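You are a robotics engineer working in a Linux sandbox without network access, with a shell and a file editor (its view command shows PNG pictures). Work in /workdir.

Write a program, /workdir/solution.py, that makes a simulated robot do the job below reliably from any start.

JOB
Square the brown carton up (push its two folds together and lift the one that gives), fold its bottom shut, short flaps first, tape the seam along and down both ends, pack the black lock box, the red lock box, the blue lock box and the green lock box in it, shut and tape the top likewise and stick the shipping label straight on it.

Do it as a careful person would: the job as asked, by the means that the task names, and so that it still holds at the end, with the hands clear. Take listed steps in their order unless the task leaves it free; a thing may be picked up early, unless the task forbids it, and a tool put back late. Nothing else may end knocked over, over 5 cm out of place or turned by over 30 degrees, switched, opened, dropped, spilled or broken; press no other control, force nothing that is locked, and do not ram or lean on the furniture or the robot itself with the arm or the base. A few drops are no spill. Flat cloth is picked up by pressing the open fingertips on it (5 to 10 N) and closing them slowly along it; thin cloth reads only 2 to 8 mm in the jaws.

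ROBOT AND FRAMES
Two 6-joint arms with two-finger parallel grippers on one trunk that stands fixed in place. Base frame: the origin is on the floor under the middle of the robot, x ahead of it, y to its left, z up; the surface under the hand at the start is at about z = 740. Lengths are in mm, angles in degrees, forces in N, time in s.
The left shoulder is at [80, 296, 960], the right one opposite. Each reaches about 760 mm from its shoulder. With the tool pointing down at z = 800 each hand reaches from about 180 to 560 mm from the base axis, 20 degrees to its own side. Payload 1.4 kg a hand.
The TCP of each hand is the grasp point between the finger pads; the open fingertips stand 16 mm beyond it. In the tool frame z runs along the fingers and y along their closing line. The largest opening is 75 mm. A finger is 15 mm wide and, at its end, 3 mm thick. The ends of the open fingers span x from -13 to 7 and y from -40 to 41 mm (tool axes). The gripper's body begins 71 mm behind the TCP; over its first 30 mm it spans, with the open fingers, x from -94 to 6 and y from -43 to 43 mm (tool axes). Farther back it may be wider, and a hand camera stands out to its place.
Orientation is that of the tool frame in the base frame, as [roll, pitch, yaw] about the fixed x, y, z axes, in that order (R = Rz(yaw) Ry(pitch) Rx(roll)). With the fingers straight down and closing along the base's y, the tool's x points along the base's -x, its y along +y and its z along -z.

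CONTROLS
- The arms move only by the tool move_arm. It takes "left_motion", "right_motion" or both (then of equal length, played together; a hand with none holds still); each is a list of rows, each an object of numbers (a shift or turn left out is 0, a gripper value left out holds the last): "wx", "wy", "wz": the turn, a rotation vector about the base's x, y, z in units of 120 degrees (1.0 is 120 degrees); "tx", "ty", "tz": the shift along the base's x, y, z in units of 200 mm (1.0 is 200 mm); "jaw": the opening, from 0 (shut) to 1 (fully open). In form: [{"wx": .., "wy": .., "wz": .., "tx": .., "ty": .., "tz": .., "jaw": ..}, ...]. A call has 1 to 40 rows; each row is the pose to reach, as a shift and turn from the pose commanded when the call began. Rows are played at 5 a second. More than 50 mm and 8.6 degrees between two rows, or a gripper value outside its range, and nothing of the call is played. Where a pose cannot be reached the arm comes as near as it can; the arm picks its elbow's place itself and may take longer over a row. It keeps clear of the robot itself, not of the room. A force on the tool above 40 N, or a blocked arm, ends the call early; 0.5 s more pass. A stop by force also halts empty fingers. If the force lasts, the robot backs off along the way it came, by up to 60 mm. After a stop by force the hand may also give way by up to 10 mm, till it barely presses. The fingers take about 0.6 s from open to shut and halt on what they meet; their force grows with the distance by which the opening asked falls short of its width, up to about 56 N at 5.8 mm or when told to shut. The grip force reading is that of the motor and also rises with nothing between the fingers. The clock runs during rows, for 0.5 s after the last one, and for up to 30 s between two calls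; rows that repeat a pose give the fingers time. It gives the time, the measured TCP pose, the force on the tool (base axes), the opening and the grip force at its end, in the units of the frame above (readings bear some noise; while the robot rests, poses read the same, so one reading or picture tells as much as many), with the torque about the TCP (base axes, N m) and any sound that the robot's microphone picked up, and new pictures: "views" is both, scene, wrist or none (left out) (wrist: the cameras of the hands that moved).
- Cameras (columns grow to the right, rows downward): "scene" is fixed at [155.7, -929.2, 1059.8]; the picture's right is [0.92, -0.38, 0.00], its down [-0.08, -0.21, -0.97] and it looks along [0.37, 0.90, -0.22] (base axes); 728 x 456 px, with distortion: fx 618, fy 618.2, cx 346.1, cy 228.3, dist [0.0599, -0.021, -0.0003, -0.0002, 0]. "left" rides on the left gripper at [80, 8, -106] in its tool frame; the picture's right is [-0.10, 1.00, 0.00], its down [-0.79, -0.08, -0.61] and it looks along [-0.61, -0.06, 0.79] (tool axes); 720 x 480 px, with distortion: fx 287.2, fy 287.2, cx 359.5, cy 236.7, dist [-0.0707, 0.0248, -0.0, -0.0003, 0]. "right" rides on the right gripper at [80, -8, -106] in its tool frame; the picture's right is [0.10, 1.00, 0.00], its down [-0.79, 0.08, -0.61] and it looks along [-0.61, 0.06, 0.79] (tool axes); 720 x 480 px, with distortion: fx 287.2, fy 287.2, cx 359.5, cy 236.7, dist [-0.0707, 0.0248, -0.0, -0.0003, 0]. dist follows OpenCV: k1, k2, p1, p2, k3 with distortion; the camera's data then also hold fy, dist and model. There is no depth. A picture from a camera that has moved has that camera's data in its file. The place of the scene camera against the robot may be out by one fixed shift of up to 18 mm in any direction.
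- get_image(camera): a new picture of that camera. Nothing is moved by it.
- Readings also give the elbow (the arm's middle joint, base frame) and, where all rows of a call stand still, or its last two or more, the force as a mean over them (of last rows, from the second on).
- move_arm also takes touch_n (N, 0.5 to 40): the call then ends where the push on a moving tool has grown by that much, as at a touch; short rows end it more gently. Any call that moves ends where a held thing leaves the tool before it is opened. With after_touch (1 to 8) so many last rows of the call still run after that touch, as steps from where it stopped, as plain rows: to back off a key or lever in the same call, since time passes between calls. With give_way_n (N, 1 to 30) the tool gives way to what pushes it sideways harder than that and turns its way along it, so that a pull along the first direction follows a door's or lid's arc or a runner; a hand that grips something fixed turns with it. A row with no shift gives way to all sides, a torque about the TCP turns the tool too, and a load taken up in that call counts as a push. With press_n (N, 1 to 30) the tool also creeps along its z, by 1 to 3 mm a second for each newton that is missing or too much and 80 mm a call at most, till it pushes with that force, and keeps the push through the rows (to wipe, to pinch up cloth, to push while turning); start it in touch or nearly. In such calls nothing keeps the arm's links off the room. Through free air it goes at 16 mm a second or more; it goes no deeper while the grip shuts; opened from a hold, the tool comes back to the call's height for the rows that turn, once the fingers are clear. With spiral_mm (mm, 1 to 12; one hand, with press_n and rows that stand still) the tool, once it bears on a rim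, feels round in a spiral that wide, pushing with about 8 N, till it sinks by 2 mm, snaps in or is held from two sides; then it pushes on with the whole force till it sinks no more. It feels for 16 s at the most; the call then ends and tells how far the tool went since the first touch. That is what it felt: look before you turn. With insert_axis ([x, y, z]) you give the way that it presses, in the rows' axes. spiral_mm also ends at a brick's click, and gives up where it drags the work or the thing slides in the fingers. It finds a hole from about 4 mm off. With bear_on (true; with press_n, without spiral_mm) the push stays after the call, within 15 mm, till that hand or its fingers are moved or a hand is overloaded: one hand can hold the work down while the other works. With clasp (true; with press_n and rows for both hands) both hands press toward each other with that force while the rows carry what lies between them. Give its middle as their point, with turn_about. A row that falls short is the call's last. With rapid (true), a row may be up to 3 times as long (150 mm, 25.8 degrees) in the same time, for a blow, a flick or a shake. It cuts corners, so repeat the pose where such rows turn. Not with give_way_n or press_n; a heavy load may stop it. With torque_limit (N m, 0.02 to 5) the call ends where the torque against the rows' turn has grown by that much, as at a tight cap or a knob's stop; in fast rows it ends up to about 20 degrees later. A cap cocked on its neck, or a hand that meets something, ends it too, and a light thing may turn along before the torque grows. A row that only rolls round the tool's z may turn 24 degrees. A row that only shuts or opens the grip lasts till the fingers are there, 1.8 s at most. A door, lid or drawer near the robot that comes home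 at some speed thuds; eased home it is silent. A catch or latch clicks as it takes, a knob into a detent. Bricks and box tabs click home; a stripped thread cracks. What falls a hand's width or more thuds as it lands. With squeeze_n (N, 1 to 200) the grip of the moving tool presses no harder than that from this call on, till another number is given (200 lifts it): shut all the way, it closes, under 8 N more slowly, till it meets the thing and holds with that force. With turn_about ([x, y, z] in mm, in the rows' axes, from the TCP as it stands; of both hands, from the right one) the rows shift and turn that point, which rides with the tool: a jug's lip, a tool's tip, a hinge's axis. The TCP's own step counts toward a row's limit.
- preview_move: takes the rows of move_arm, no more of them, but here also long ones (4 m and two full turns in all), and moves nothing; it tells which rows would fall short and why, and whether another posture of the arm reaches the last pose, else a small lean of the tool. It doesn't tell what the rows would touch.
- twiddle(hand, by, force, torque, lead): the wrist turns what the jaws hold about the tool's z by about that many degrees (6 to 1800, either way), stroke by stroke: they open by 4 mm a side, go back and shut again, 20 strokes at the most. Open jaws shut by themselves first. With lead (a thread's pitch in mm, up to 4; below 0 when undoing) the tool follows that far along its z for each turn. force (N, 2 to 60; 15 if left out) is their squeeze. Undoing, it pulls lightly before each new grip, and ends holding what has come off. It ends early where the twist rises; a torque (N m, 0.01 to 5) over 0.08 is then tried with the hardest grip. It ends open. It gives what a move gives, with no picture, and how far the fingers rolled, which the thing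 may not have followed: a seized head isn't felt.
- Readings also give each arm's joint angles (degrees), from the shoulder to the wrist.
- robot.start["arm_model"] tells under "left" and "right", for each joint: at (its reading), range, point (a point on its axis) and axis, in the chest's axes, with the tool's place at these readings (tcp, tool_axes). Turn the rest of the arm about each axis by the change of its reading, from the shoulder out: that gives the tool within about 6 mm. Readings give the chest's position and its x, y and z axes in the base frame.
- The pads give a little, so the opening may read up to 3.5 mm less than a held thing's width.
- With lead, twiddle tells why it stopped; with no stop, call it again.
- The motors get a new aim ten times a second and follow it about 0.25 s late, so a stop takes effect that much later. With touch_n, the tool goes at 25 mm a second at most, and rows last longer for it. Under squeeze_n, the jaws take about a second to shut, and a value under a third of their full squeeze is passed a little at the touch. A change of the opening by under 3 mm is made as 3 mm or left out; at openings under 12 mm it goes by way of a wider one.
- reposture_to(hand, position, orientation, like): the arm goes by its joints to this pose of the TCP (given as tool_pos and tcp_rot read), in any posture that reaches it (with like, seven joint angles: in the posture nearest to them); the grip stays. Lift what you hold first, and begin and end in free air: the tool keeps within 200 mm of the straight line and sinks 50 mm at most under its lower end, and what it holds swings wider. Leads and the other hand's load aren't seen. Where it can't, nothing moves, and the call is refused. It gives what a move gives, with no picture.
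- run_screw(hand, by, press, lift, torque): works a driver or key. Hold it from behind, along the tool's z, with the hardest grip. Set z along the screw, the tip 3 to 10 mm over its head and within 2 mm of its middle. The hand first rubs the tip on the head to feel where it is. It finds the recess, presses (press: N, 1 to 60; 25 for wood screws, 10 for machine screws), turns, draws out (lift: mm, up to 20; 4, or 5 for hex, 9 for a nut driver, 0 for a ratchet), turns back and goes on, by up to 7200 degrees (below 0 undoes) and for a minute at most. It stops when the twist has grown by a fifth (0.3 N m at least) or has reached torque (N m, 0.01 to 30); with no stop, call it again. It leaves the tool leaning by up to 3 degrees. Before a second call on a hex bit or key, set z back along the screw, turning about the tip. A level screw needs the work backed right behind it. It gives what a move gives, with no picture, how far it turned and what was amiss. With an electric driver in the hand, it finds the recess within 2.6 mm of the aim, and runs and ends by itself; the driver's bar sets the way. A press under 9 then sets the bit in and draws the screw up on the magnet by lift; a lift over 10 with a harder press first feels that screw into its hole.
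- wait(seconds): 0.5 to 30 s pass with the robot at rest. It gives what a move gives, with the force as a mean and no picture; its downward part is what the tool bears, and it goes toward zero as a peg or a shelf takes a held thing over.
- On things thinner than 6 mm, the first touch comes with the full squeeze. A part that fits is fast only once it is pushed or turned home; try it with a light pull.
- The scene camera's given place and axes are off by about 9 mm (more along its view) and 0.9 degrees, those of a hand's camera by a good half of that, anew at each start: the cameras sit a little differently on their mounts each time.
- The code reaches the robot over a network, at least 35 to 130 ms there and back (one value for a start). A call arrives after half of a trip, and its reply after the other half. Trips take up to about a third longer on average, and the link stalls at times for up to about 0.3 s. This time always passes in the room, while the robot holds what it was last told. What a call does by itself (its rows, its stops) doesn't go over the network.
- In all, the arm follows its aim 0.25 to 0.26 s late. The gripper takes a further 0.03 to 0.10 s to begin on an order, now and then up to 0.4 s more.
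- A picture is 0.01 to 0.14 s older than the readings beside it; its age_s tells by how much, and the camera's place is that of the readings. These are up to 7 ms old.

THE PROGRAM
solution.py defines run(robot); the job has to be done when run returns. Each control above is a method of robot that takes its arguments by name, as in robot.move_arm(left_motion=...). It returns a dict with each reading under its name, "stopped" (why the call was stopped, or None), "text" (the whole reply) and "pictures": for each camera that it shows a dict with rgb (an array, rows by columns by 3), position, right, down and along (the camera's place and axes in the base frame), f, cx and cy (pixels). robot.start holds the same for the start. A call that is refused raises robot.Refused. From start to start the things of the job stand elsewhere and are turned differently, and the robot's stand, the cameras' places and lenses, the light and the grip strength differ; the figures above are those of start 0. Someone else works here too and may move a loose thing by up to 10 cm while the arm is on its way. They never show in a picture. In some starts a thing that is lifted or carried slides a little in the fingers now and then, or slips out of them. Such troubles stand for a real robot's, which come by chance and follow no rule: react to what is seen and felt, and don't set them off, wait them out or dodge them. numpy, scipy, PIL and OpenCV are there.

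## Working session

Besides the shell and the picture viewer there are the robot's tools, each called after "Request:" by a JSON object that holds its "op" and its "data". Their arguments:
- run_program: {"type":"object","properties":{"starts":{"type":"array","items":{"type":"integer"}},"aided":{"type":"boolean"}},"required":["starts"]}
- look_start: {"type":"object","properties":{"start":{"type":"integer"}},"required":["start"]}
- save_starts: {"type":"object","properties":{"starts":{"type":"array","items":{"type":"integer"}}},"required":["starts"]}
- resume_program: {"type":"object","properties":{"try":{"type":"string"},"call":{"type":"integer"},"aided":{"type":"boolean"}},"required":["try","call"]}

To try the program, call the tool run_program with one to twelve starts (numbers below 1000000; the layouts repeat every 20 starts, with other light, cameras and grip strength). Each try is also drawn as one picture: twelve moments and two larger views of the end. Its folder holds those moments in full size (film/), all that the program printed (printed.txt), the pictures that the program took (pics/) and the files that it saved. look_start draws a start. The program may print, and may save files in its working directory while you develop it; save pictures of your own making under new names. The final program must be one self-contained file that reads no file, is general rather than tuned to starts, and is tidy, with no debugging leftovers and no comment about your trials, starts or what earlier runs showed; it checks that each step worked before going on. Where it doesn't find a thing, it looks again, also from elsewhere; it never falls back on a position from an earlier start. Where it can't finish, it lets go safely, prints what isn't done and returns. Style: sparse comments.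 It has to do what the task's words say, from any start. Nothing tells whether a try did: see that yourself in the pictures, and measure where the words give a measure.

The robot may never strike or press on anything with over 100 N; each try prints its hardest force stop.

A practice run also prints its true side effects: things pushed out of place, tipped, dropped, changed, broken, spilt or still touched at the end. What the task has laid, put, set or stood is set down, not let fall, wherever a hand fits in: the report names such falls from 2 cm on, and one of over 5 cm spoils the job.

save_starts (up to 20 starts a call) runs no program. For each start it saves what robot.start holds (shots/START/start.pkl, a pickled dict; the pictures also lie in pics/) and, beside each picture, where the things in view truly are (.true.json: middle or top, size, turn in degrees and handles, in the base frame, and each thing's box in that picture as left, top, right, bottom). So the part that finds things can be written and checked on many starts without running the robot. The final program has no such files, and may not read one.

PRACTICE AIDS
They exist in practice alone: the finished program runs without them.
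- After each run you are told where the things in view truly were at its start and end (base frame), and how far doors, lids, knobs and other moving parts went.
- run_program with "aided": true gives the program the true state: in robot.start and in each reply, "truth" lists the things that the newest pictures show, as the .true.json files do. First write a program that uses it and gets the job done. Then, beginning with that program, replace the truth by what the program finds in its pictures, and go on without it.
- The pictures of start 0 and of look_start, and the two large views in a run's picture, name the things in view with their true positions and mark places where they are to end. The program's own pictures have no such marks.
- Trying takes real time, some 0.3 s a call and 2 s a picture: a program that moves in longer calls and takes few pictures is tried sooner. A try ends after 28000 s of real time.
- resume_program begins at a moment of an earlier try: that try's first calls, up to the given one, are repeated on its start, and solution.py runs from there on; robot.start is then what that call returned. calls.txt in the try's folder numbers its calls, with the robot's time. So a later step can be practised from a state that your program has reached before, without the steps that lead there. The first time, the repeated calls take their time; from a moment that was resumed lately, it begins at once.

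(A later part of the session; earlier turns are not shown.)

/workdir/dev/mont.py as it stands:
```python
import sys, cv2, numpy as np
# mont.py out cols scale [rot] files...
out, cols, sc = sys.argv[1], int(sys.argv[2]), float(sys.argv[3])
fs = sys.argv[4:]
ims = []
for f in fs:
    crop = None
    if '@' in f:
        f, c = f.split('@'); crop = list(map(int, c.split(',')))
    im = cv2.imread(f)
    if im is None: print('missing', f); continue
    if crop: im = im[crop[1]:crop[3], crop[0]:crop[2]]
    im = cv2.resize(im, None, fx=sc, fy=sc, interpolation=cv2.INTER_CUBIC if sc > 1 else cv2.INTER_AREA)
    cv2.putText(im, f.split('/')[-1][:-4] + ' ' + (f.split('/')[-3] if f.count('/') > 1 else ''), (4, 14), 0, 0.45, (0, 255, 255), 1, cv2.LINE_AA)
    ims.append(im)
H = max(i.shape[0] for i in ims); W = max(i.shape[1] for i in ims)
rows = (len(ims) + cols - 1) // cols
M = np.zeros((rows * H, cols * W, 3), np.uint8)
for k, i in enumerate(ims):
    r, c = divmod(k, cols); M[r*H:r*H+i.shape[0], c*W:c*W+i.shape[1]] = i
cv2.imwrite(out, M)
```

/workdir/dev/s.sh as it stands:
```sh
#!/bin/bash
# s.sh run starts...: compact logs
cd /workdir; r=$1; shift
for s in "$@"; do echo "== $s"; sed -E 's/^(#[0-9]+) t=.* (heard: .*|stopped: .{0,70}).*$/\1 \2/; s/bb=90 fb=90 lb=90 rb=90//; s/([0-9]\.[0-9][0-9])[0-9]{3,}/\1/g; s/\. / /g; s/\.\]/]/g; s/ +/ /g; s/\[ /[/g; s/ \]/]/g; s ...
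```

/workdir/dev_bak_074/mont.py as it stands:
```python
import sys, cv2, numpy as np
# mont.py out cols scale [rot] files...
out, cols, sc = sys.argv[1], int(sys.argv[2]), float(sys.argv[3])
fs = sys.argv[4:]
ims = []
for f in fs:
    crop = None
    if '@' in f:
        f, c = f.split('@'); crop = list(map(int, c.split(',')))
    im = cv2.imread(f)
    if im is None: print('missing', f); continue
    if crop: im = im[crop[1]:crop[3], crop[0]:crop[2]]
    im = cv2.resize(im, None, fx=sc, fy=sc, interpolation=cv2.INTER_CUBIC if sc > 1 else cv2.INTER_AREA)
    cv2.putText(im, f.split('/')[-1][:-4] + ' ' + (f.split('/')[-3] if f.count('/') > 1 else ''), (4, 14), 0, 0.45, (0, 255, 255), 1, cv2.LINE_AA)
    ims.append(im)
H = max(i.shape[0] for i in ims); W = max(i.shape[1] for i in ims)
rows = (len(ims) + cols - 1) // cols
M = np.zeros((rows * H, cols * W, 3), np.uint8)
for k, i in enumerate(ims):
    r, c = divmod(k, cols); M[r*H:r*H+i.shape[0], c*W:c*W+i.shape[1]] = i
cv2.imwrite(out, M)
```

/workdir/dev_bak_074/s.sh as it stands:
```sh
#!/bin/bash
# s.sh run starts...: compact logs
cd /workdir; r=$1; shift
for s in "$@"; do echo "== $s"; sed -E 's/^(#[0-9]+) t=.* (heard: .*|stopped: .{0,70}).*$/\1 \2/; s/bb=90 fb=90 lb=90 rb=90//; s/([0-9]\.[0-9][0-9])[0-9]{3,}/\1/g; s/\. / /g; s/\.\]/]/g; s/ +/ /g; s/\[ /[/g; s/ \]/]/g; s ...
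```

Request:
{"op": "run_program", "data": {"starts": [0,1,3,7,14,15], "aided": true}}

```text
start 0: the program ran to its end; ended at 302 s after 121 calls; force stops 0; side effects: none; picture: runs/083_start0/film.png
truly, at the start (base frame, mm): brown carton middle [415.0, -91.0, 742.0], turned -110.0 degrees; black lock box middle [336.0, 121.0, 758.0], turned -149.0 degrees; brown carton inside top [378.0, -78.0, 818.0], turned -110.0 degrees; red lock box middle [314.0, 288.0, 758.0], turned 158.0 degrees; blue lock box middle [522.0, 112.0, 758.0], turned 165.0 degrees; green lock box middle [478.0, 234.0, 758.0], turned -9.0 degrees; shipping label middle [679.0, 115.0, 815.0], turned -83.0 degrees; brown carton front bottom flap middle [336.0, -63.0, 742.0], turned to 0.0 degrees (shut 90.0, open 0.0); brown carton left bottom flap middle [352.0, -31.0, 748.0], turned to 0.0 degrees (shut 90.0, open 0.0); brown carton back bottom flap middle [286.0, -204.0, 751.0], turned to 0.0 degrees (shut 90.0, open 0.0); brown carton left wall middle [427.0, -58.0, 748.0], turned to 2.0 degrees (shut 90.0, open 0.0); brown carton back wall middle [365.0, -232.0, 751.0], turned to 178.0 degrees (shut 90.0, open 0.0); brown carton right bottom flap middle [278.0, -239.0, 744.0], turned to -0.0 degrees (shut 90.0, open 0.0); brown carton right wall middle [353.0, -266.0, 744.0], turned to 2.0 degrees (shut 90.0, open 0.0); brown carton left top flap middle [502.0, -85.0, 748.0], turned to 0.0 degrees (shut 90.0, open 0.0); brown carton front top flap middle [494.0, -120.0, 742.0], turned to 0.0 degrees (shut 90.0, open 0.0)
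truly, at the end (base frame, mm): brown carton middle [415.0, -91.0, 742.0], turned -111.0 degrees; black lock box middle [336.0, 121.0, 758.0], turned -149.0 degrees; brown carton inside top [378.0, -77.0, 818.0], turned -111.0 degrees; red lock box middle [314.0, 288.0, 758.0], turned 158.0 degrees; blue lock box middle [522.0, 112.0, 758.0], turned 165.0 degrees; green lock box middle [478.0, 234.0, 758.0], turned -9.0 degrees; shipping label middle [679.0, 115.0, 815.0], turned -83.0 degrees; blue tape gun middle [404.0, -543.0, 769.0], turned 49.0 degrees; brown carton right top flap middle [425.0, -293.0, 744.0], turned to -0.0 degrees (shut 90.0, open 0.0); brown carton right wall middle [350.0, -265.0, 744.0], turned to 2.0 degrees (shut 90.0, open 0.0); brown carton back top flap middle [441.0, -261.0, 751.0], turned to -0.0 degrees (shut 90.0, open 0.0); brown carton back wall middle [362.0, -232.0, 751.0], turned to 178.0 degrees (shut 90.0, open 0.0); brown carton right bottom flap middle [275.0, -236.0, 744.0], turned to -0.0 degrees (shut 90.0, open 0.0); brown carton back bottom flap middle [284.0, -202.0, 751.0], turned to 0.0 degrees (shut 90.0, open 0.0); brown carton left bottom flap middle [353.0, -30.0, 748.0], turned to 0.0 degrees (shut 90.0, open 0.0)
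truly, parts that move: brown carton front bottom flap turns from 90 (shut) to 0 (open) degrees: 0 at the start, 0 to 0 on the way, 0 at the end; brown carton left bottom flap turns from 90 (shut) to 0 (open) degrees: 0 at the start, 0 to 0 on the way, 0 at the end; brown carton back bottom flap turns from 90 (shut) to 0 (open) degrees: 0 at the start, 0 to 0 on the way, 0 at the end; brown carton left wall turns from 90 (shut) to 0 (open) degrees: 2 at the start, 2 to 2 on the way, 2 at the end; brown carton back wall turns from 90 (shut) to 0 (open) degrees: 178 at the start, 178 to 178 on the way, 178 at the end; brown carton right bottom flap turns from 90 (shut) to 0 (open) degrees: -0 at the start, -0 to -0 on the way, -0 at the end; brown carton right wall turns from 90 (shut) to 0 (open) degrees: 2 at the start, 2 to 2 on the way, 2 at the end; brown carton left top flap turns from 90 (shut) to 0 (open) degrees: 0 at the start, 0 to 0 on the way, 0 at the end

start 1: the program ran to its end; ended at 212 s after 66 calls; force stops 0; side effects: none; picture: runs/083_start1/film.png
truly, at the start (base frame, mm): brown carton middle [470.0, -23.0, 742.0], turned -82.0 degrees; black lock box middle [268.0, 166.0, 758.0], turned -104.0 degrees; brown carton inside top [430.0, -29.0, 818.0], turned -82.0 degrees; red lock box middle [314.0, 290.0, 758.0], turned 99.0 degrees; blue lock box middle [472.0, 174.0, 758.0], turned 136.0 degrees; green lock box middle [455.0, 325.0, 758.0], turned 154.0 degrees; shipping label middle [630.0, 228.0, 815.0], turned -102.0 degrees; brown carton left bottom flap middle [385.0, 0.0, 748.0], turned to 0.0 degrees (shut 90.0, open 0.0); brown carton front bottom flap middle [387.0, -35.0, 742.0], turned to 0.0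 degrees (shut 90.0, open 0.0); brown carton left wall middle [465.0, 12.0, 748.0], turned to 2.0 degrees (shut 90.0, open 0.0); brown carton back bottom flap middle [409.0, -183.0, 751.0], turned to 0.0 degrees (shut 90.0, open 0.0); brown carton back wall middle [492.0, -171.0, 751.0], turned to 178.0 degrees (shut 90.0, open 0.0); brown carton left top flap middle [544.0, 23.0, 748.0], turned to 0.0 degrees (shut 90.0, open 0.0); brown carton front top flap middle [553.0, -11.0, 742.0], turned to 0.0 degrees (shut 90.0, open 0.0); brown carton back top flap middle [574.0, -159.0, 751.0], turned to 0.0 degrees (shut 90.0, open 0.0); blue tape gun middle [391.0, -359.0, 769.0], turned 5.0 degrees
truly, at the end (base frame, mm): brown carton middle [470.0, -22.0, 742.0], turned -82.0 degrees; black lock box middle [268.0, 166.0, 758.0], turned -104.0 degrees; brown carton inside top [430.0, -28.0, 818.0], turned -82.0 degrees; red lock box middle [314.0, 290.0, 758.0], turned 99.0 degrees; blue lock box middle [472.0, 174.0, 758.0], turned 136.0 degrees; green lock box middle [455.0, 325.0, 758.0], turned 154.0 degrees; shipping label middle [630.0, 228.0, 815.0], turned -102.0 degrees; brown carton right bottom flap middle [418.0, -217.0, 745.0], turned to 0.4 degrees (shut 90.0, open 0.0); brown carton back bottom flap middle [409.0, -183.0, 751.0], turned to -0.0 degrees (shut 90.0, open 0.0); blue tape gun middle [539.0, -423.0, 789.0], turned 113.0 degrees; brown carton right wall middle [497.0, -205.0, 744.0], turned to 2.0 degrees (shut 90.0, open 0.0); brown carton back wall middle [492.0, -170.0, 751.0], turned to 178.0 degrees (shut 90.0, open 0.0); brown carton front bottom flap middle [387.0, -34.0, 742.0], turned to 0.1 degrees (shut 90.0, open 0.0); brown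 carton left bottom flap middle [385.0, 1.0, 748.0], turned to 0.1 degrees (shut 90.0, open 0.0); brown carton back top flap middle [574.0, -158.0, 751.0], turned to 0.0 degrees (shut 90.0, open 0.0)
truly, parts that move: brown carton left bottom flap turns from 90 (shut) to 0 (open) degrees: 0 at the start, 0 to 0.1 on the way, 0.1 at the end; brown carton front bottom flap turns from 90 (shut) to 0 (open) degrees: 0 at the start, 0 to 0.1 on the way, 0.1 at the end; brown carton left wall turns from 90 (shut) to 0 (open) degrees: 2 at the start, 2 to 2 on the way, 2 at the end; brown carton back bottom flap turns from 90 (shut) to 0 (open) degrees: 0 at the start, 0 to 0 on the way, -0 at the end; brown carton back wall turns from 90 (shut) to 0 (open) degrees: 178 at the start, 178 to 178 on the way, 178 at the end; brown carton left top flap turns from 90 (shut) to 0 (open) degrees: 0 at the start, 0 to 0.2 on the way, 0.2 at the end; brown carton front top flap turns from 90 (shut) to 0 (open) degrees: 0 at the start, 0 to 0 on the way, -0 at the end; brown carton back top flap turns from 90 (shut) to 0 (open) degrees: 0 at the start, 0 to 0 on the way, 0 at the end

start 3: the program ran to its end; ended at 269 s after 107 calls; force stops 0; side effects: none; picture: runs/083_start3/film.png
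truly, at the start (base frame, mm): brown carton middle [449.0, -12.0, 742.0], turned -90.0 degrees; black lock box middle [455.0, 172.0, 758.0], turned 76.0 degrees; brown carton inside top [410.0, -12.0, 818.0], turned -90.0 degrees; red lock box middle [367.0, 295.0, 758.0], turned 22.0 degrees; blue lock box middle [587.0, 175.0, 758.0], turned -74.0 degrees; green lock box middle [517.0, 300.0, 758.0], turned -6.0 degrees; shipping label middle [691.0, 159.0, 815.0], turned -93.0 degrees; brown carton front bottom flap middle [366.0, -11.0, 742.0], turned to 0.0 degrees (shut 90.0, open 0.0); brown carton left bottom flap middle [370.0, 24.0, 748.0], turned to 0.0 degrees (shut 90.0, open 0.0); brown carton back bottom flap middle [365.0, -161.0, 751.0], turned to 0.0 degrees (shut 90.0, open 0.0); brown carton left wall middle [450.0, 23.0, 748.0], turned to 2.0 degrees (shut 90.0, open 0.0); brown carton right bottom flap middle [368.0, -196.0, 744.0], turned to -0.0 degrees (shut 90.0, open 0.0); brown carton back wall middle [449.0, -162.0, 751.0], turned to 178.0 degrees (shut 90.0, open 0.0); brown carton right wall middle [448.0, -197.0, 744.0], turned to 2.0 degrees (shut 90.0, open 0.0); brown carton left top flap middle [530.0, 23.0, 748.0], turned to 0.0 degrees (shut 90.0, open 0.0); brown carton front top flap middle [533.0, -12.0, 742.0], turned to 0.0 degrees (shut 90.0, open 0.0)
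truly, at the end (base frame, mm): brown carton middle [448.0, -11.0, 742.0], turned -90.0 degrees; black lock box middle [455.0, 172.0, 758.0], turned 76.0 degrees; brown carton inside top [409.0, -11.0, 818.0], turned -90.0 degrees; red lock box middle [367.0, 295.0, 758.0], turned 22.0 degrees; blue lock box middle [587.0, 175.0, 758.0], turned -74.0 degrees; green lock box middle [517.0, 300.0, 758.0], turned -6.0 degrees; shipping label middle [691.0, 159.0, 815.0], turned -93.0 degrees; blue tape gun middle [498.0, -445.0, 769.0], turned 49.0 degrees; brown carton right wall middle [449.0, -196.0, 744.0], turned to 2.0 degrees (shut 90.0, open 0.0); brown carton right bottom flap middle [369.0, -196.0, 744.0], turned to 0.1 degrees (shut 90.0, open 0.0); brown carton right top flap middle [528.0, -195.0, 744.0], turned to -0.1 degrees (shut 90.0, open 0.0); brown carton back wall middle [448.0, -160.0, 751.0], turned to 178.0 degrees (shut 90.0, open 0.0); brown carton back bottom flap middle [365.0, -161.0, 751.0], turned to 0.0 degrees (shut 90.0, open 0.0); brown carton back top flap middle [532.0, -160.0, 751.0], turned to 0.5 degrees (shut 90.0, open 0.0); brown carton left bottom flap middle [368.0, 24.0, 748.0], turned to 0.1 degrees (shut 90.0, open 0.0); brown carton front bottom flap middle [364.0, -11.0, 742.0], turned to 0.0 degrees (shut 90.0, open 0.0)
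truly, parts that move: brown carton front bottom flap turns from 90 (shut) to 0 (open) degrees: 0 at the start, 0 to 0 on the way, 0 at the end; brown carton left bottom flap turns from 90 (shut) to 0 (open) degrees: 0 at the start, 0 to 0.1 on the way, 0.1 at the end; brown carton back bottom flap turns from 90 (shut) to 0 (open) degrees: 0 at the start, 0 to 0 on the way, 0 at the end; brown carton left wall turns from 90 (shut) to 0 (open) degrees: 2 at the start, 2 to 2 on the way, 2 at the end; brown carton right bottom flap turns from 90 (shut) to 0 (open) degrees: -0 at the start, -0 to 0.1 on the way, 0.1 at the end; brown carton back wall turns from 90 (shut) to 0 (open) degrees: 178 at the start, 178 to 178 on the way, 178 at the end; brown carton right wall turns from 90 (shut) to 0 (open) degrees: 2 at the start, 2 to 2 on the way, 2 at the end; brown carton left top flap turns from 90 (shut) to 0 (open) degrees: 0 at the start, 0 to 0 on the way, 0 at the end

start 7: the program ran to its end; ended at 310 s after 122 calls; force stops 0; side effects: none; picture: runs/083_start7/film.png
truly, at the start (base frame, mm): brown carton middle [523.0, -95.0, 742.0], turned -87.0 degrees; black lock box middle [445.0, 103.0, 758.0], turned -2.0 degrees; brown carton inside top [483.0, -97.0, 818.0], turned -87.0 degrees; red lock box middle [380.0, 206.0, 758.0], turned 46.0 degrees; blue lock box middle [571.0, 100.0, 758.0], turned 88.0 degrees; green lock box middle [486.0, 235.0, 758.0], turned 84.0 degrees; shipping label middle [693.0, 87.0, 815.0], turned -74.0 degrees; brown carton front bottom flap middle [439.0, -100.0, 742.0], turned to 0.0 degrees (shut 90.0, open 0.0); brown carton left bottom flap middle [441.0, -64.0, 748.0], turned to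 0.0 degrees (shut 90.0, open 0.0); brown carton back bottom flap middle [448.0, -249.0, 751.0], turned to 0.0 degrees (shut 90.0, open 0.0); brown carton right bottom flap middle [454.0, -284.0, 744.0], turned to -0.0 degrees (shut 90.0, open 0.0); brown carton left wall middle [520.0, -60.0, 748.0], turned to 2.0 degrees (shut 90.0, open 0.0); brown carton back wall middle [532.0, -244.0, 751.0], turned to 178.0 degrees (shut 90.0, open 0.0); brown carton right wall middle [534.0, -280.0, 744.0], turned to 2.0 degrees (shut 90.0, open 0.0); brown carton left top flap middle [600.0, -55.0, 748.0], turned to 0.0 degrees (shut 90.0, open 0.0); brown carton front top flap middle [606.0, -90.0, 742.0], turned to 0.0 degrees (shut 90.0, open 0.0)
truly, at the end (base frame, mm): brown carton middle [522.0, -95.0, 742.0], turned -85.0 degrees; black lock box middle [445.0, 103.0, 758.0], turned -2.0 degrees; brown carton inside top [482.0, -98.0, 819.0], turned -85.0 degrees; red lock box middle [380.0, 206.0, 758.0], turned 46.0 degrees; blue lock box middle [571.0, 100.0, 758.0], turned 88.0 degrees; green lock box middle [486.0, 235.0, 758.0], turned 84.0 degrees; shipping label middle [693.0, 87.0, 815.0], turned -74.0 degrees; blue tape gun middle [479.0, -527.0, 769.0], turned 49.0 degrees; brown carton right bottom flap middle [458.0, -286.0, 744.0], turned to 0.0 degrees (shut 90.0, open 0.0); brown carton back bottom flap middle [451.0, -251.0, 751.0], turned to 0.1 degrees (shut 90.0, open 0.0); brown carton right wall middle [538.0, -279.0, 744.0], turned to 2.0 degrees (shut 90.0, open 0.0); brown carton back wall middle [535.0, -244.0, 751.0], turned to 178.0 degrees (shut 90.0, open 0.0); brown carton right top flap middle [618.0, -272.0, 744.0], turned to -0.1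 degrees (shut 90.0, open 0.0); brown carton back top flap middle [618.0, -237.0, 751.0], turned to 0.5 degrees (shut 90.0, open 0.0); brown carton front bottom flap middle [438.0, -102.0, 742.0], turned to -0.0 degrees (shut 90.0, open 0.0)
truly, parts that move: brown carton front bottom flap turns from 90 (shut) to 0 (open) degrees: 0 at the start, 0 to 0.1 on the way, -0 at the end; brown carton left bottom flap turns from 90 (shut) to 0 (open) degrees: 0 at the start, 0 to 0.3 on the way, 0.3 at the end; brown carton back bottom flap turns from 90 (shut) to 0 (open) degrees: 0 at the start, 0 to 0.1 on the way, 0.1 at the end; brown carton right bottom flap turns from 90 (shut) to 0 (open) degrees: -0 at the start, -0 to -0 on the way, 0 at the end; brown carton left wall turns from 90 (shut) to 0 (open) degrees: 2 at the start, 2 to 2 on the way, 2 at the end; brown carton back wall turns from 90 (shut) to 0 (open) degrees: 178 at the start, 178 to 178 on the way, 178 at the end; brown carton right wall turns from 90 (shut) to 0 (open) degrees: 2 at the start, 2 to 2 on the way, 2 at the end; brown carton left top flap turns from 90 (shut) to 0 (open) degrees: 0 at the start, 0 to 0.1 on the way, 0.1 at the end

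start 14: the program ran to its end; ended at 308 s after 125 calls; force stops 0; side effects: none; picture: runs/083_start14/film.png
truly, at the start (base frame, mm): brown carton middle [326.0, -115.0, 742.0], turned -80.0 degrees; black lock box middle [311.0, 66.0, 758.0], turned 10.0 degrees; brown carton inside top [287.0, -121.0, 818.0], turned -80.0 degrees; red lock box middle [326.0, 274.0, 758.0], turned 41.0 degrees; blue lock box middle [462.0, 65.0, 758.0], turned -7.0 degrees; green lock box middle [477.0, 172.0, 758.0], turned -21.0 degrees; shipping label middle [651.0, 146.0, 815.0], turned -67.0 degrees; brown carton left wall middle [320.0, -80.0, 748.0], turned to 2.0 degrees (shut 90.0, open 0.0); brown carton left bottom flap middle [241.0, -94.0, 748.0], turned to 0.0 degrees (shut 90.0, open 0.0); brown carton left top flap middle [399.0, -66.0, 748.0], turned to 0.0 degrees (shut 90.0, open 0.0); brown carton front bottom flap middle [243.0, -129.0, 742.0], turned to 0.0 degrees (shut 90.0, open 0.0); brown carton front top flap middle [408.0, -100.0, 742.0], turned to 0.0 degrees (shut 90.0, open 0.0); brown carton back wall middle [351.0, -262.0, 751.0], turned to 178.0 degrees (shut 90.0, open 0.0); brown carton back bottom flap middle [269.0, -277.0, 751.0], turned to 0.0 degrees (shut 90.0, open 0.0); brown carton back top flap middle [434.0, -248.0, 751.0], turned to 0.0 degrees (shut 90.0, open 0.0); brown carton right wall middle [357.0, -297.0, 744.0], turned to 2.0 degrees (shut 90.0, open 0.0)
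truly, at the end (base frame, mm): black lock box middle [311.0, 66.0, 758.0], turned 10.0 degrees; brown carton inside top [287.0, -121.0, 818.0], turned -80.0 degrees; red lock box middle [326.0, 274.0, 758.0], turned 41.0 degrees; blue lock box middle [461.0, 318.0, 758.0], turned -60.0 degrees; green lock box middle [477.0, 172.0, 758.0], turned -21.0 degrees; blue tape gun middle [422.0, -539.0, 769.0], turned 50.0 degrees; brown carton right bottom flap middle [278.0, -310.0, 744.0], turned to -0.0 degrees (shut 90.0, open 0.0); brown carton right wall middle [357.0, -297.0, 744.0], turned to 2.0 degrees (shut 90.0, open 0.0); brown carton right top flap middle [436.0, -283.0, 744.0], turned to -0.0 degrees (shut 90.0, open 0.0); brown carton back wall middle [351.0, -262.0, 751.0], turned to 178.0 degrees (shut 90.0, open 0.0); brown carton back bottom flap middle [269.0, -276.0, 751.0], turned to 0.0 degrees (shut 90.0, open 0.0); brown carton back top flap middle [434.0, -248.0, 751.0], turned to 0.0 degrees (shut 90.0, open 0.0); brown carton front bottom flap middle [243.0, -129.0, 742.0], turned to 0.0 degrees (shut 90.0, open 0.0)
truly, parts that move: brown carton left wall turns from 90 (shut) to 0 (open) degrees: 2 at the start, 2 to 2 on the way, 2 at the end; brown carton left bottom flap turns from 90 (shut) to 0 (open) degrees: 0 at the start, 0 to 0 on the way, 0 at the end; brown carton left top flap turns from 90 (shut) to 0 (open) degrees: 0 at the start, 0 to 0 on the way, 0 at the end; brown carton front bottom flap turns from 90 (shut) to 0 (open) degrees: 0 at the start, 0 to 0 on the way, 0 at the end; brown carton front top flap turns from 90 (shut) to 0 (open) degrees: 0 at the start, 0 to 0 on the way, 0 at the end; brown carton back wall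 turns from 90 (shut) to 0 (open) degrees: 178 at the start, 178 to 178 on the way, 178 at the end; brown carton back bottom flap turns from 90 (shut) to 0 (open) degrees: 0 at the start, 0 to 0 on the way, 0 at the end; brown carton back top flap turns from 90 (shut) to 0 (open) degrees: 0 at the start, 0 to 0 on the way, 0 at the end

start 15: the program ran to its end; ended at 965 s after 179 calls; force stops 0; side effects: none; picture: runs/083_start15/film.png
truly, at the start (base frame, mm): brown carton middle [423.0, -126.0, 742.0], turned -96.0 degrees; black lock box middle [404.0, 83.0, 758.0], turned 138.0 degrees; brown carton inside top [384.0, -122.0, 818.0], turned -96.0 degrees; red lock box middle [397.0, 272.0, 758.0], turned -144.0 degrees; blue lock box middle [534.0, 112.0, 758.0], turned 136.0 degrees; green lock box middle [583.0, 235.0, 758.0], turned -87.0 degrees; shipping label middle [669.0, 205.0, 815.0], turned -83.0 degrees; brown carton left bottom flap middle [347.0, -82.0, 748.0], turned to 0.0 degrees (shut 90.0, open 0.0); brown carton front bottom flap middle [340.0, -117.0, 742.0], turned to 0.0 degrees (shut 90.0, open 0.0); brown carton left wall middle [427.0, -91.0, 748.0], turned to 2.0 degrees (shut 90.0, open 0.0); brown carton back bottom flap middle [324.0, -266.0, 751.0], turned to 0.0 degrees (shut 90.0, open 0.0); brown carton left top flap middle [506.0, -100.0, 748.0], turned to 0.0 degrees (shut 90.0, open 0.0); brown carton right bottom flap middle [324.0, -301.0, 744.0], turned to -0.0 degrees (shut 90.0, open 0.0); brown carton back wall middle [407.0, -275.0, 751.0], turned to 178.0 degrees (shut 90.0, open 0.0); brown carton front top flap middle [506.0, -135.0, 742.0], turned to 0.0 degrees (shut 90.0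, open 0.0); label feeder middle [695.0, 208.0, 777.0], turned -83.0 degrees
truly, at the end (base frame, mm): brown carton middle [423.0, -126.0, 742.0], turned -96.0 degrees; black lock box middle [404.0, 83.0, 758.0], turned 138.0 degrees; brown carton inside top [383.0, -122.0, 818.0], turned -96.0 degrees; red lock box middle [397.0, 272.0, 758.0], turned -144.0 degrees; blue lock box middle [534.0, 112.0, 758.0], turned 136.0 degrees; green lock box middle [583.0, 235.0, 758.0], turned -87.0 degrees; shipping label middle [669.0, 205.0, 815.0], turned -83.0 degrees; brown carton back wall middle [406.0, -275.0, 751.0], turned to 178.0 degrees (shut 90.0, open 0.0); brown carton front bottom flap middle [340.0, -117.0, 742.0], turned to -0.0 degrees (shut 90.0, open 0.0); brown carton back bottom flap middle [323.0, -266.0, 751.0], turned to 0.0 degrees (shut 90.0, open 0.0); brown carton left wall middle [427.0, -91.0, 748.0], turned to 2.0 degrees (shut 90.0, open 0.0); brown carton left bottom flap middle [347.0, -82.0, 748.0], turned to 0.0 degrees (shut 90.0, open 0.0); blue tape gun middle [606.0, -376.0, 827.0], turned 112.0 degrees; brown carton right wall middle [403.0, -310.0, 744.0], turned to 2.0 degrees (shut 90.0, open 0.0); brown carton right bottom flap middle [323.0, -301.0, 744.0], turned to -0.0 degrees (shut 90.0, open 0.0); brown carton front top flap middle [506.0, -135.0, 742.0], turned to 0.0 degrees (shut 90.0, open 0.0)
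truly, parts that move: brown carton left bottom flap turns from 90 (shut) to 0 (open) degrees: 0 at the start, 0 to 0 on the way, 0 at the end; brown carton front bottom flap turns from 90 (shut) to 0 (open) degrees: 0 at the start, 0 to 0 on the way, -0 at the end; brown carton left wall turns from 90 (shut) to 0 (open) degrees: 2 at the start, 2 to 2 on the way, 2 at the end; brown carton back bottom flap turns from 90 (shut) to 0 (open) degrees: 0 at the start, 0 to 0 on the way, 0 at the end; brown carton left top flap turns from 90 (shut) to 0 (open) degrees: 0 at the start, 0 to 0 on the way, 0 at the end; brown carton right bottom flap turns from 90 (shut) to 0 (open) degrees: -0 at the start, -0 to -0 on the way, -0 at the end; brown carton back wall turns from 90 (shut) to 0 (open) degrees: 178 at the start, 178 to 178 on the way, 178 at the end; brown carton front top flap turns from 90 (shut) to 0 (open) degrees: 0 at the start, 0 to 0 on the way, 0 at the end
```

```bash
cd /workdir; G="DROP|landed|Trouble|READY|stopped|Error|FAILED|nudge|flip|MOVED" W=130 T=26 dev/s.sh 083 0 1 3 7 14 15
```

```text
== 0
DROP 32 0.28 [463.9 -471.3 821.2]
landed 43 [520.0, -469.0, 769.0] 102.0 0 False
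nudge gun [526.9 -467.1 103.1] 9 [(21.54, 'right', array([474.6, -450.1, 47.3]))]
 MOVED 48 gun [-57 1 0] -54 0
READY 60 0
DROP 65 0.20 [445.6 -496.2 805.5]
landed 76 [459.0, -511.0, 769.0] 70.0 0 False
READY 88 0
DROP 93 0.27 [459.7 -477.7 821]
landed 104 [517.0, -480.0, 769.0] 94.0 0 False
nudge gun [524.3 -478 94.4] 10 [(24.61, 'right', array([475.2, -453.4, 38.7]))]
 MOVED 109 gun [-56 12 0] -55 0
READY 121 0
== 1
DROP 32 0.54 [489.9 -360.8 864.3]
landed 48 [539.0, -423.0, 789.0] 113.0 90 True
nudge gun [165.6 -188.1 -95.3] 0 []
Trouble 48 the tape gun cannot be moved
landed 54 [539.0, -423.0, 789.0] 113.0 90 True
nudge gun [165.6 -188.1 -95.3] 0 []
Trouble 54 the tape gun cannot be moved
landed 60 [539.0, -423.0, 789.0] 113.0 90 True
nudge gun [165.6 -188.1 -95.3] 0 []
Trouble 60 the tape gun cannot be moved
landed 66 [539.0, -423.0, 789.0] 113.0 90 True
nudge gun [165.6 -188.1 -95.3] 0 []
Trouble 66 the tape gun cannot be moved
== 3
DROP 32 0.30 [515 -382.4 827.6]
landed 43 [538.0, -391.0, 769.0] 56.0 0 False
READY 43 0
DROP 50 0.36 [539.1 -335.5 846.8]
landed 61 [626.0, -376.0, 769.0] 83.0 0 False
nudge gun [625.6 -373 82.7] 7 [(2.11, 'right', array([596.2, -351.4, 37.5]))]
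 MOVED 64 gun [-20 -5 0] -54 0
READY 76 0
DROP 81 0.47 [526.2 -358.9 860.5]
landed 92 [608.0, -381.0, 769.0] 90.0 0 False
nudge gun [607.4 -378.3 89.8] 6 [(5.33, 'right', array([575.6, -360.4, 44.5]))]
 MOVED 95 gun [-15 2 0] -53 0
READY 107 0
== 7
DROP 32 0.43 [525.8 -422.1 850.4]
landed 43 [610.0, -448.0, 771.0] 85.0 3 False
nudge gun [611.5 -445.2 81.4] 9 [(2.01, 'right', array([582.6, -422.9, 36.1]))]
 MOVED 48 gun [-24 10 -2] -46 0
READY 60 0
DROP 65 0.23 [508.7 -462.7 817.6]
landed 76 [554.0, -478.0, 769.0] 63.0 0 False
nudge gun [554.1 -474.5 63.5] 7 [(28.34, 'right', array([524.7, -428.1, 7.7]))]
 MOVED 79 gun [-46 43 0] -52 0
READY 91 0
DROP 96 0.32 [518.1 -443.8 834.2]
landed 107 [575.0, -468.0, 772.0] 81.0 7 False
nudge gun [578.2 -465 81.3] 12 [(17.82, 'right', array([536 , -429.8, 25.5]))]
 MOVED 110 gun [-46 22 -3] -53 0
READY 122 0
== 14
DROP 42 0.43 [502.6 -417 859.4]
landed 53 [557.0, -446.0, 769.0] 85.0 0 False
nudge gun [556 -445.4 84.6] 1 [(-10.34, 'right', array([522.3, -451.9, 93.7]))]
 MOVED 56 gun [-33 -7 0] 9 0
READY 68 0
DROP 73 0.24 [463 -488.3 817]
landed 84 [505.0, -500.0, 769.0] 72.0 0 False
READY 94 0
DROP 99 0.22 [485.7 -475.8 820.6]
landed 110 [559.0, -504.0, 769.0] 88.0 0 False
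nudge gun [559.3 -503.2 87.8] 5 [(-9.15, 'right', array([488.5, -479.5, 97.6]))]
 MOVED 113 gun [-56 14 0] 20 0
READY 125 0
== 15
DROP 32 0.21 [540.6 -481.5 823.2]
landed 43 [570.0, -517.0, 769.0] 53.0 0 False
nudge gun [571.1 -510.6 47] 13 [(21.20, 'right', array([556 , -457.8, -8.7]))]
 MOVED 48 gun [-30 57 0] -54 0
READY 60 0
DROP 65 0.26 [542.7 -469.2 831.7]
landed 76 [608.0, -497.0, 769.0] 77.0 0 False
nudge gun [610.7 -492.2 77.6] 10 [(4.39, 'right', array([570.8, -454.3, 21.9]))]
 MOVED 79 gun [-53 24 0] -46 0
READY 91 0
DROP 96 0.52 [551.3 -400.9 877.3]
Trouble 114 the tape gun cannot be found
landed 120 [591.0, -378.0, 827.0] 81.0 90 True
nudge gun [556.1 -394.5 101.6] 10 [(13.40, 'right', array([577.8, -395.9, 42]))]
nudge gun [601.7 -378.1 139.3] 10 [(-63.43, 'right', array([613.4, -346.1, 129.5]))]
 MOVED 130 gun [9 2 0] 18 90
nudge gun [619.3 -361.8 174.8] 18 [(-63.12, 'right', array([577.4, -485.3, -167.9]))]
Trouble 147 the tape gun cannot be found
landed 153 [604.0, -376.0, 827.0] 105.0 90 False
nudge gun [619.3 -361.8 174.8] 20 [(-62.91, 'right', array([577.4, -485.3, -167.9]))]
Trouble 163 the tape gun cannot be found
landed 169 [606.0, -376.0, 827.0] 112.0 90 False
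nudge gun [619.3 -361.8 174.8] 20 [(-64.02, 'right', array([577.4, -485.3, -167.9]))]
Trouble 179 the tape gun cannot be found
```

```bash
cd /workdir; ls runs/083_start1/ | grep right | tr '\n' ' ' | tail -c 330; echo; ls runs/083_start15/ | grep right | tr '\n' ' ' | tail -c 900 | head -c 330; echo; ls runs/082_start13/ | grep right | tr '\n' ' ' | tail -c 1500 | head -c 200; sed -n '/^GUN\b/,/^LEAFLET/p;/^def gun_/,/^$/p' dev/sight.py | head -40; grep -n "GUN" dev/sight.py dev/vision.py
```

```text
c006_right.png c007_right.png c008_right.png c009_right.png c010_right.png c011_right.png c012_right.png c013_right.png c014_right.png c015_right.png c016_right.png c018_right.png c020_right.png c027_right.png c028_right.png c030_right.png c042_right.png c043_right.png c044_right.png c045_right.png c046_right.png c047_right.png 
c084_right.png c091_right.png c092_right.png c094_right.png c106_right.png c107_right.png c108_right.png c109_right.png c110_right.png c111_right.png c112_right.png c113_right.png c114_right.png c121_right.png c122_right.png c123_right.png c124_right.png c125_right.png c126_right.png c127_right.png c128_right.png c129_right.png 
c001_right.png c002_right.png c003_right.png c004_right.png c005_right.png c006_right.png c007_right.png c008_right.png c009_right.png c010_right.png c011_right.png c012_right.png c013_right.png c014_GUN = Shape([circle(35, 7, 54, 55.3), circle(35, 7, 54, 37.2), ring(rectangle(-154, -24, -29, -10, 46))] +
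            [ring(rectangle(-154, -24, 15, 46, y)[:, [0, 2, 1]]) for y in (-29, -10)], [like_tape, like_blue, like_blue], 8)
OVERTURNED = pose(27 * Z, turn(Y, -4) @ turn(X, 180)) @ pose(-29 * Z)
GUN_PLATE = Shape([apply(OVERTURNED, [[-41, 22, 0], [67, 22, 0], [151, -47, 0], [143, -53, 0], [-38, -34, 0]])], [like_paper], 7)
LEAFLET = Shape([[[-210, -98, 2], [210, -98, 2], [210, 52, 262], [-210, 52, 262]]], [like_paper], 18)
dev/sight.py:192:GUN = Shape([circle(35, 7, 54, 55.3), circle(35, 7, 54, 37.2), ring(rectangle(-154, -24, -29, -10, 46))] +
dev/sight.py:195:GUN_PLATE = Shape([apply(OVERTURNED, [[-41, 22, 0], [67, 22, 0], [151, -47, 0], [143, -53, 0], [-38, -34, 0]])], [like_paper], 7)
```

```bash
cd /workdir; cat dev/sight.py
```

```text
class Plan(View):
    """What most pictures show on one level, as seen from straight above."""

    def __init__(self, views, z, step=2.):
        self.grid, self.step = level_grid(z, step, (-80, -800), (900, 520)), step
        weights = np.zeros((5,) + self.grid.shape[:2], np.float32)
        tones = np.zeros(weights.shape + (3,), np.int16)
        for view in views:
            tone, seen = view.sample(self.grid, view.tone)
            steep = seen / ((self.grid - view.T[:3, 3]) ** 2).sum(-1) * (view.T[2, 3] - z)
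            i, j = np.nonzero(steep > weights.min(0))
            slot = weights[:, i, j].argmin(0)
            weights[slot, i, j], tones[slot, i, j] = steep[i, j], tone[i, j]
        tones = np.where(weights[..., None] > 0, tones, np.take_along_axis(tones, weights.argmax(0)[None, ..., None], 0))
        self.tone, self.free = np.sort(tones, 0)[2], (weights.max(0) > 0).astype(np.uint8)

    def project(self, P):
        return (P[..., :2] - self.grid[0, 0, :2]) / [self.step, -self.step]

    def sight(self, P):
        return 0 * P - 1e4 * Z, np.full(P.shape[:-1], self.step)


def ramp(x, zero, one):
    return np.clip((x - zero) / (one - zero), 0, 1)


def like_card(t):
    return ramp(t[..., 0] - t[..., 1], .18, .36) * ramp(np.abs(t[..., 0] + .62 * t[..., 1]), .2, .1)


def like_paper(t):
    return ramp(np.hypot(t[..., 0], t[..., 1] + .05), .3, .12)


def like_tape(t):
    return ramp(t[..., 0] - t[..., 1], 0, .3)


def like_blue(t):
    return ramp(t[..., 1] - t[..., 0], .12, .32) * ramp(t[..., 1], -.02, .06)


def like_table(t):
    return ramp(t[..., 0], -.04, -.09) * ramp(t[..., 0], -.4, -.3) * ramp(t[..., 1], .06, 0)


def contrast(inner, outer):
    return np.sqrt(((inner - outer) ** 2) @ np.array([3, 3, 1], np.float32))


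class Shape:
    """A thing as convex faces that follow from some values (first x, y, yaw), each face with the colour to be expected on it."""

    def __init__(self, faces, likes, step, doubt=(30, 30, 20)):
        self.faces = faces if callable(faces) else lambda p: apply(place(p), np.array(faces))
        self.likes, self.step, self.doubt = likes, step, np.array(doubt, float)

    def likeness(self, face, inner, outer):
        like = lambda t: np.choose(np.minimum(face, len(self.likes) - 1), [f(t) for f in self.likes])
        return like(inner) * (inner[..., 2] > outer[..., 2] if self.likes[0] is like_paper else 1 - .7 * like(outer))

    def rims(self, view, faces, spacing):
        """Points on the outlines in view: each one's face, its weights of the corners, and the way out across the line of sight."""
        count, corners = faces.shape[:2]
        edges = np.roll(faces, -1, 1) - faces
        parts = np.maximum(norm(edges, axis=-1) / spacing + .5, 1).astype(int).ravel()
        first = np.repeat(np.arange(len(parts)), parts)
        share = np.concatenate([(np.arange(n) + .5) / n for n in parts])[:, None]
        face, eye = first // corners, np.eye(count * corners)
        W = eye[first] * (1 - share) + eye[face * corners + (first + 1) % corners] * share
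        P = W @ faces.reshape(-1, 3)
        ray = unit(view.sight(P)[0])
        out = unit(np.cross(edges.reshape(-1, 3)[first], ray) + 1e-9)
        lean = (out * (P - faces.mean(1)[face])).sum(1)
        out *= np.sign(lean)[:, None]
        P = P + 3 * out
        normals = unit(np.cross(edges[:, 0], edges[:, corners // 4]))
        back = (P @ normals.T - (faces[:, 0] * normals).sum(1)) / (ray @ normals.T + 1e-9)
        Q = P[:, None] - back[..., None] * ray[:, None]
        within = ((Q[:, :, None] - faces) * np.cross(normals[:, None], edges)).sum(-1).min(-1) > 0
        kind = np.minimum(np.arange(count), len(self.likes) - 1)
        keep = ~(within & (back > np.where(kind[face, None] == kind, -20, 8))).any(1) & (np.abs(lean) > 2)
        return face[keep], W[keep], out[keep]

    def search(self, views, guess, span, turns, count=1):
        """The best places and yaws on a grid round a guess."""
        shifts = np.transpose(combinations(*[np.arange(-(s // self.step), s // self.step + 1) * self.step for s in np.broadcast_to(span, 2)], [0.]))
        scores = np.zeros((len(turns), len(shifts)))
        for row, angle in zip(scores, turns):
            faces = self.faces(guess + angle * (np.arange(len(guess)) == 2))
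            for view in views:
                face, W, out = self.rims(view, faces, 4 * self.step)
                P = W @ faces.reshape(-1, 3)
                for k in range(0, len(shifts) if len(P) else 0, 4000):
                    (inner, a), (outer, b) = [view.tones(P + s * self.step * out + shifts[k:k + 4000, None]) for s in (-.8, .8)]
                    row[k:k + 4000] += (self.likeness(face, inner, outer) * np.tanh(2 * contrast(inner, outer)) * (a & b)).mean(1)
        found = []
        for n in range(count):
            i, j = np.unravel_index(scores.argmax(), scores.shape)
            found.append(guess + np.r_[shifts[j, :2], turns[i], np.zeros(len(guess) - 3)])
            scores[:, norm(shifts - shifts[j], axis=1) < 35] = -1
        return found

    def fit(self, views, guess):
        """Draws the outlines onto the edges in the pictures. Gives the values, the share of the outline in view that was met, and the length met."""
        p, spacing = np.array(guess, float), min(self.step, 8)
        across = np.linspace(-1, 1, 33)[:, None]
        for reach in np.geomspace(1.3 * self.step, 2, 5):
            faces, rows = self.faces(p), []
            for view in views:
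                face, W, out = self.rims(view, faces, spacing)
                if not len(face):
                    continue
                P = W @ faces.reshape(-1, 3)
                pixel = view.sight(P)[1]
                t, half = (reach + pixel) * across, np.maximum(pixel, reach / 14)
                (deep, _), (inner, a), (outer, b), (beyond, _) = [view.tones(P + (t + s * half)[..., None] * out) for s in (-2.2, -1, 1, 2.2)]
                edge = contrast(inner, outer) * self.likeness(face, deep, beyond)
                peak = np.argmax(np.sqrt(edge) * (1 - .5 * across ** 2), 0), np.arange(len(P))
                crest = np.maximum(edge - .7 * edge[peak], 0) * (np.abs(t - t[peak]) < 2 * half)
                target = (P * out).sum(1) + (crest * t).sum(0) / (crest.sum(0) + 1e-9)
                strength = ramp(edge[peak], .04, .3) * (peak[0] % 32 > 0)
                rows.append([x[(a & b)[10:23].all(0)] for x in (W, out, target, strength, .4 + .6 * pixel)])
            if sum(len(r[0]) for r in rows) < 6:
                return p, 0., 0.
            W, out, target, strength, noise = map(np.concatenate, zip(*rows))
            miss = lambda p: (W @ self.faces(p).reshape(-1, 3) * out).sum(1) - target
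            J = np.array([miss(p + d) - miss(p - d) for d in .5 * np.eye(len(p))]).T
            for width in reach / np.array([1, 2, 3, 5]):
                r = miss(p)
                w = strength / (noise + width / 3) ** 2 / (1 + (r / (noise + width)) ** 2) ** 2 / 2
                p = p - np.linalg.solve(J.T * w @ J + np.diag(self.doubt ** -2), J.T @ (w * r) + (p - guess) / self.doubt ** 2)
        met = ramp(strength, 0, .4) * ramp(np.abs(miss(p)) / noise, 4, 2)
        return p, met.mean(), met.sum() * spacing

    def spot(self, views, guess, least, span=120, turns=np.arange(-48, 49, 6), right=lambda p: True):
        """The values that fit best, near a guess or else within a span of it; None where too little of the outline is met."""
        guess = np.array(guess, float)
        fits = [self.fit(views, guess)]
        if fits[0][1] < (1 + least[0]) / 2 or fits[0][2] < least[1] or not right(fits[0][0]):
            fits += [self.fit(views, p) for p in self.search(views, guess, span, turns, 4)]
        fits = [f for f in fits if right(f[0])]
        self.fits = fits  # dev
        fits = [f for f in fits if f[1] > least[0] and f[2] > least[1]]
        return max(fits, key=lambda f: f[1] * f[2])[0] if fits else None

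    def stays(self, views, known):
        """Whether pictures from close by agree with the known values."""
        p, share, length = Shape(self.faces, self.likes, self.step, np.r_[4, 4, 2, self.doubt[3:] / 6]).fit(views, known)
        self.fits = [(p, share, length)]  # dev
        print('   stays', (p - known)[:3], round(share, 2), round(length))  # dev
        return share > .6 and length > 250 and norm((p - known)[:3] * [1, 1, 2]) < 9

    def carried(self, views, F, doubt, slips):
        """The true pose of a thing in the hand that should be at F and may have slipped by one of the given amounts."""
        local = self.faces(np.zeros(3)) - TABLE * Z
        moved = lambda p: F @ pose(p[:3], turn(p[3:]))
        free = Shape(lambda p: apply(moved(p), local), self.likes, self.step, doubt)
        p, share, length = max((free.fit(views, np.array(slip, float)) for slip in slips), key=lambda f: f[1] * f[2])
        return moved(p), share, length


def place(p, z=TABLE):
    return pose([p[0], p[1], z], turn(Z, p[2]))


def placing(T):
    return np.array([T[0, 3], T[1, 3], bearing(T[:3, 0])])


def rectangle(x0, x1, y0, y1, z=0.):
    return np.array([[x0, y0, z], [x1, y0, z], [x1, y1, z], [x0, y1, z]], float)


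def ring(corners, parts=4):
    return np.linspace(corners, np.roll(corners, -1, 0), parts, endpoint=False, axis=1).reshape(-1, 3)


def circle(x, y, z, radius):
    return np.array([[x, y, z] + radius * heading(a) for a in np.arange(16) * 22.5])


BOX_TOP = Shape([rectangle(-43, 43, -23.3, 23.3, 36)], [like_paper], 5)
PACKED_TOP = Shape([rectangle(-43, 43, -23.3, 23.3, 36 + FLOOR)], [like_paper], 5)
LABEL_TOP = Shape([rectangle(-38, 38, -57, 57, 75)], [like_paper], 6)
STUCK_LABEL = Shape([rectangle(-38, 38, -57, 57, 95)], [like_paper], 6)
HELD_LABEL = Shape([[[-38, *a], [38, *a], [38, *b], [-38, *b]] for a, b in (((-15, 0), (18, -1)), ((18, -1), (50, -6)), ((50, -6), (97, -17)))], [like_paper], 6)
FLAT_CARTON = Shape([rectangle(-119, 119, -40, 109, 9), rectangle(-122, 122, -261, -40, 11)], [like_card], 12)
GUN = Shape([circle(35, 7, 54, 55.3), circle(35, 7, 54, 37.2), ring(rectangle(-154, -24, -29, -10, 46))] +
            [ring(rectangle(-154, -24, 15, 46, y)[:, [0, 2, 1]]) for y in (-29, -10)], [like_tape, like_blue, like_blue], 8)
OVERTURNED = pose(27 * Z, turn(Y, -4) @ turn(X, 180)) @ pose(-29 * Z)
GUN_PLATE = Shape([apply(OVERTURNED, [[-41, 22, 0], [67, 22, 0], [151, -47, 0], [143, -53, 0], [-38, -34, 0]])], [like_paper], 7)
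LEAFLET = Shape([[[-210, -98, 2], [210, -98, 2], [210, 52, 262], [-210, 52, 262]]], [like_paper], 18)
BOX_TONES = {'black': (0, 0), 'red': (.75, -.05), 'blue': (-.33, .45), 'green': (-.45, -.27)}


def box_colour(views, B):
    border = apply(B, ring(rectangle(-45.5, 45.5, -26, 26, 36), 10))[None]
    tones = np.concatenate([t[m] for t, m in (v.tones(border) for v in views)] + [np.zeros((1, 3))])
    return min(BOX_TONES, key=lambda c: np.median(norm(tones[:, :2] - BOX_TONES[c], axis=1)))


def table_outline(plan):
    mask = cv2.morphologyEx(((like_table(plan.tone / 1000) > .5) & (plan.free > 0)).astype(np.uint8), cv2.MORPH_OPEN, np.ones((9, 9)))
    count, parts, stats, _ = cv2.connectedComponentsWithStats(mask)
    large = np.isin(parts, 1 + np.flatnonzero(stats[1:, cv2.CC_STAT_AREA] > 4000))
    return cv2.convexHull(plan.grid[large][:, :2].astype(np.float32))
```

```bash
cd /workdir; python3 dev/mont.py v/m.png 3 0.55 runs/083_start1/c042_right.png runs/083_start1/c043_right.png runs/083_start1/c044_right.png runs/083_start15/c106_right.png runs/083_start15/c107_right.png runs/083_start15/c108_right.png $(ls runs/082_start13/c09[0-4]_right.png | head -3); grep -n "def tones" -A16 dev/vision.py; grep -n "def project" -A12 dev/vision.py | head -30
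```

```text
40:    def tones(self, P):
41-        tone, seen = self.sample(P, self.tone)
42-        return tone * np.float32(.001), seen
43-
44-    def sight(self, P):
45-        """From the camera to these points, and a pixel's size there."""
46-        d = P - self.T[:3, 3]
47-        return d, norm(d, axis=-1) / self.f[0]
48-
49-    def hide_balls(self, P, r):
50-        for u, size in zip(self.project(P), r / self.sight(P)[1]):
51-            cv2.circle(self.free, tuple(u.astype(int).tolist()), int(1.2 * size + 2), 0, -1)
52-
53-    def hide(self, T, hulls, margin=0):
54-        for pts in hulls:
55-            P = apply(T, pts)
56-            a = np.linspace(0, 1, 9)[:, None, None, None]
65:    def project(self, P):
66-        Q = (np.asarray(P, float) - self.T[:3, 3]) @ self.T[:3, :3]
67-        x = Q[..., :2] / np.maximum(Q[..., 2:], 1)
68-        r2 = (x * x).sum(-1, keepdims=True)
69-        k = self.dist
70-        u = x * (1 + r2 * (k[0] + r2 * k[1])) * self.f + self.c
71-        u[(r2[..., 0] > (5 if self.hand else 1.3)) | (Q[..., 2] < 10)] = -1e4
72-        return u
73-
74-    def rays(self, u):
75-        K = np.array([[self.f[0], 0, self.c[0]], [0, self.f[1], self.c[1]], [0, 0, 1]])
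76-        x = cv2.undistortPointsIter(np.asarray(u, float).reshape(-1, 1, 2), K, self.dist, None, None, (3, 30, 1e-6))[:, 0]
77-        return np.c_[x, np.ones(len(x))] @ self.T[:3, :3].T
```

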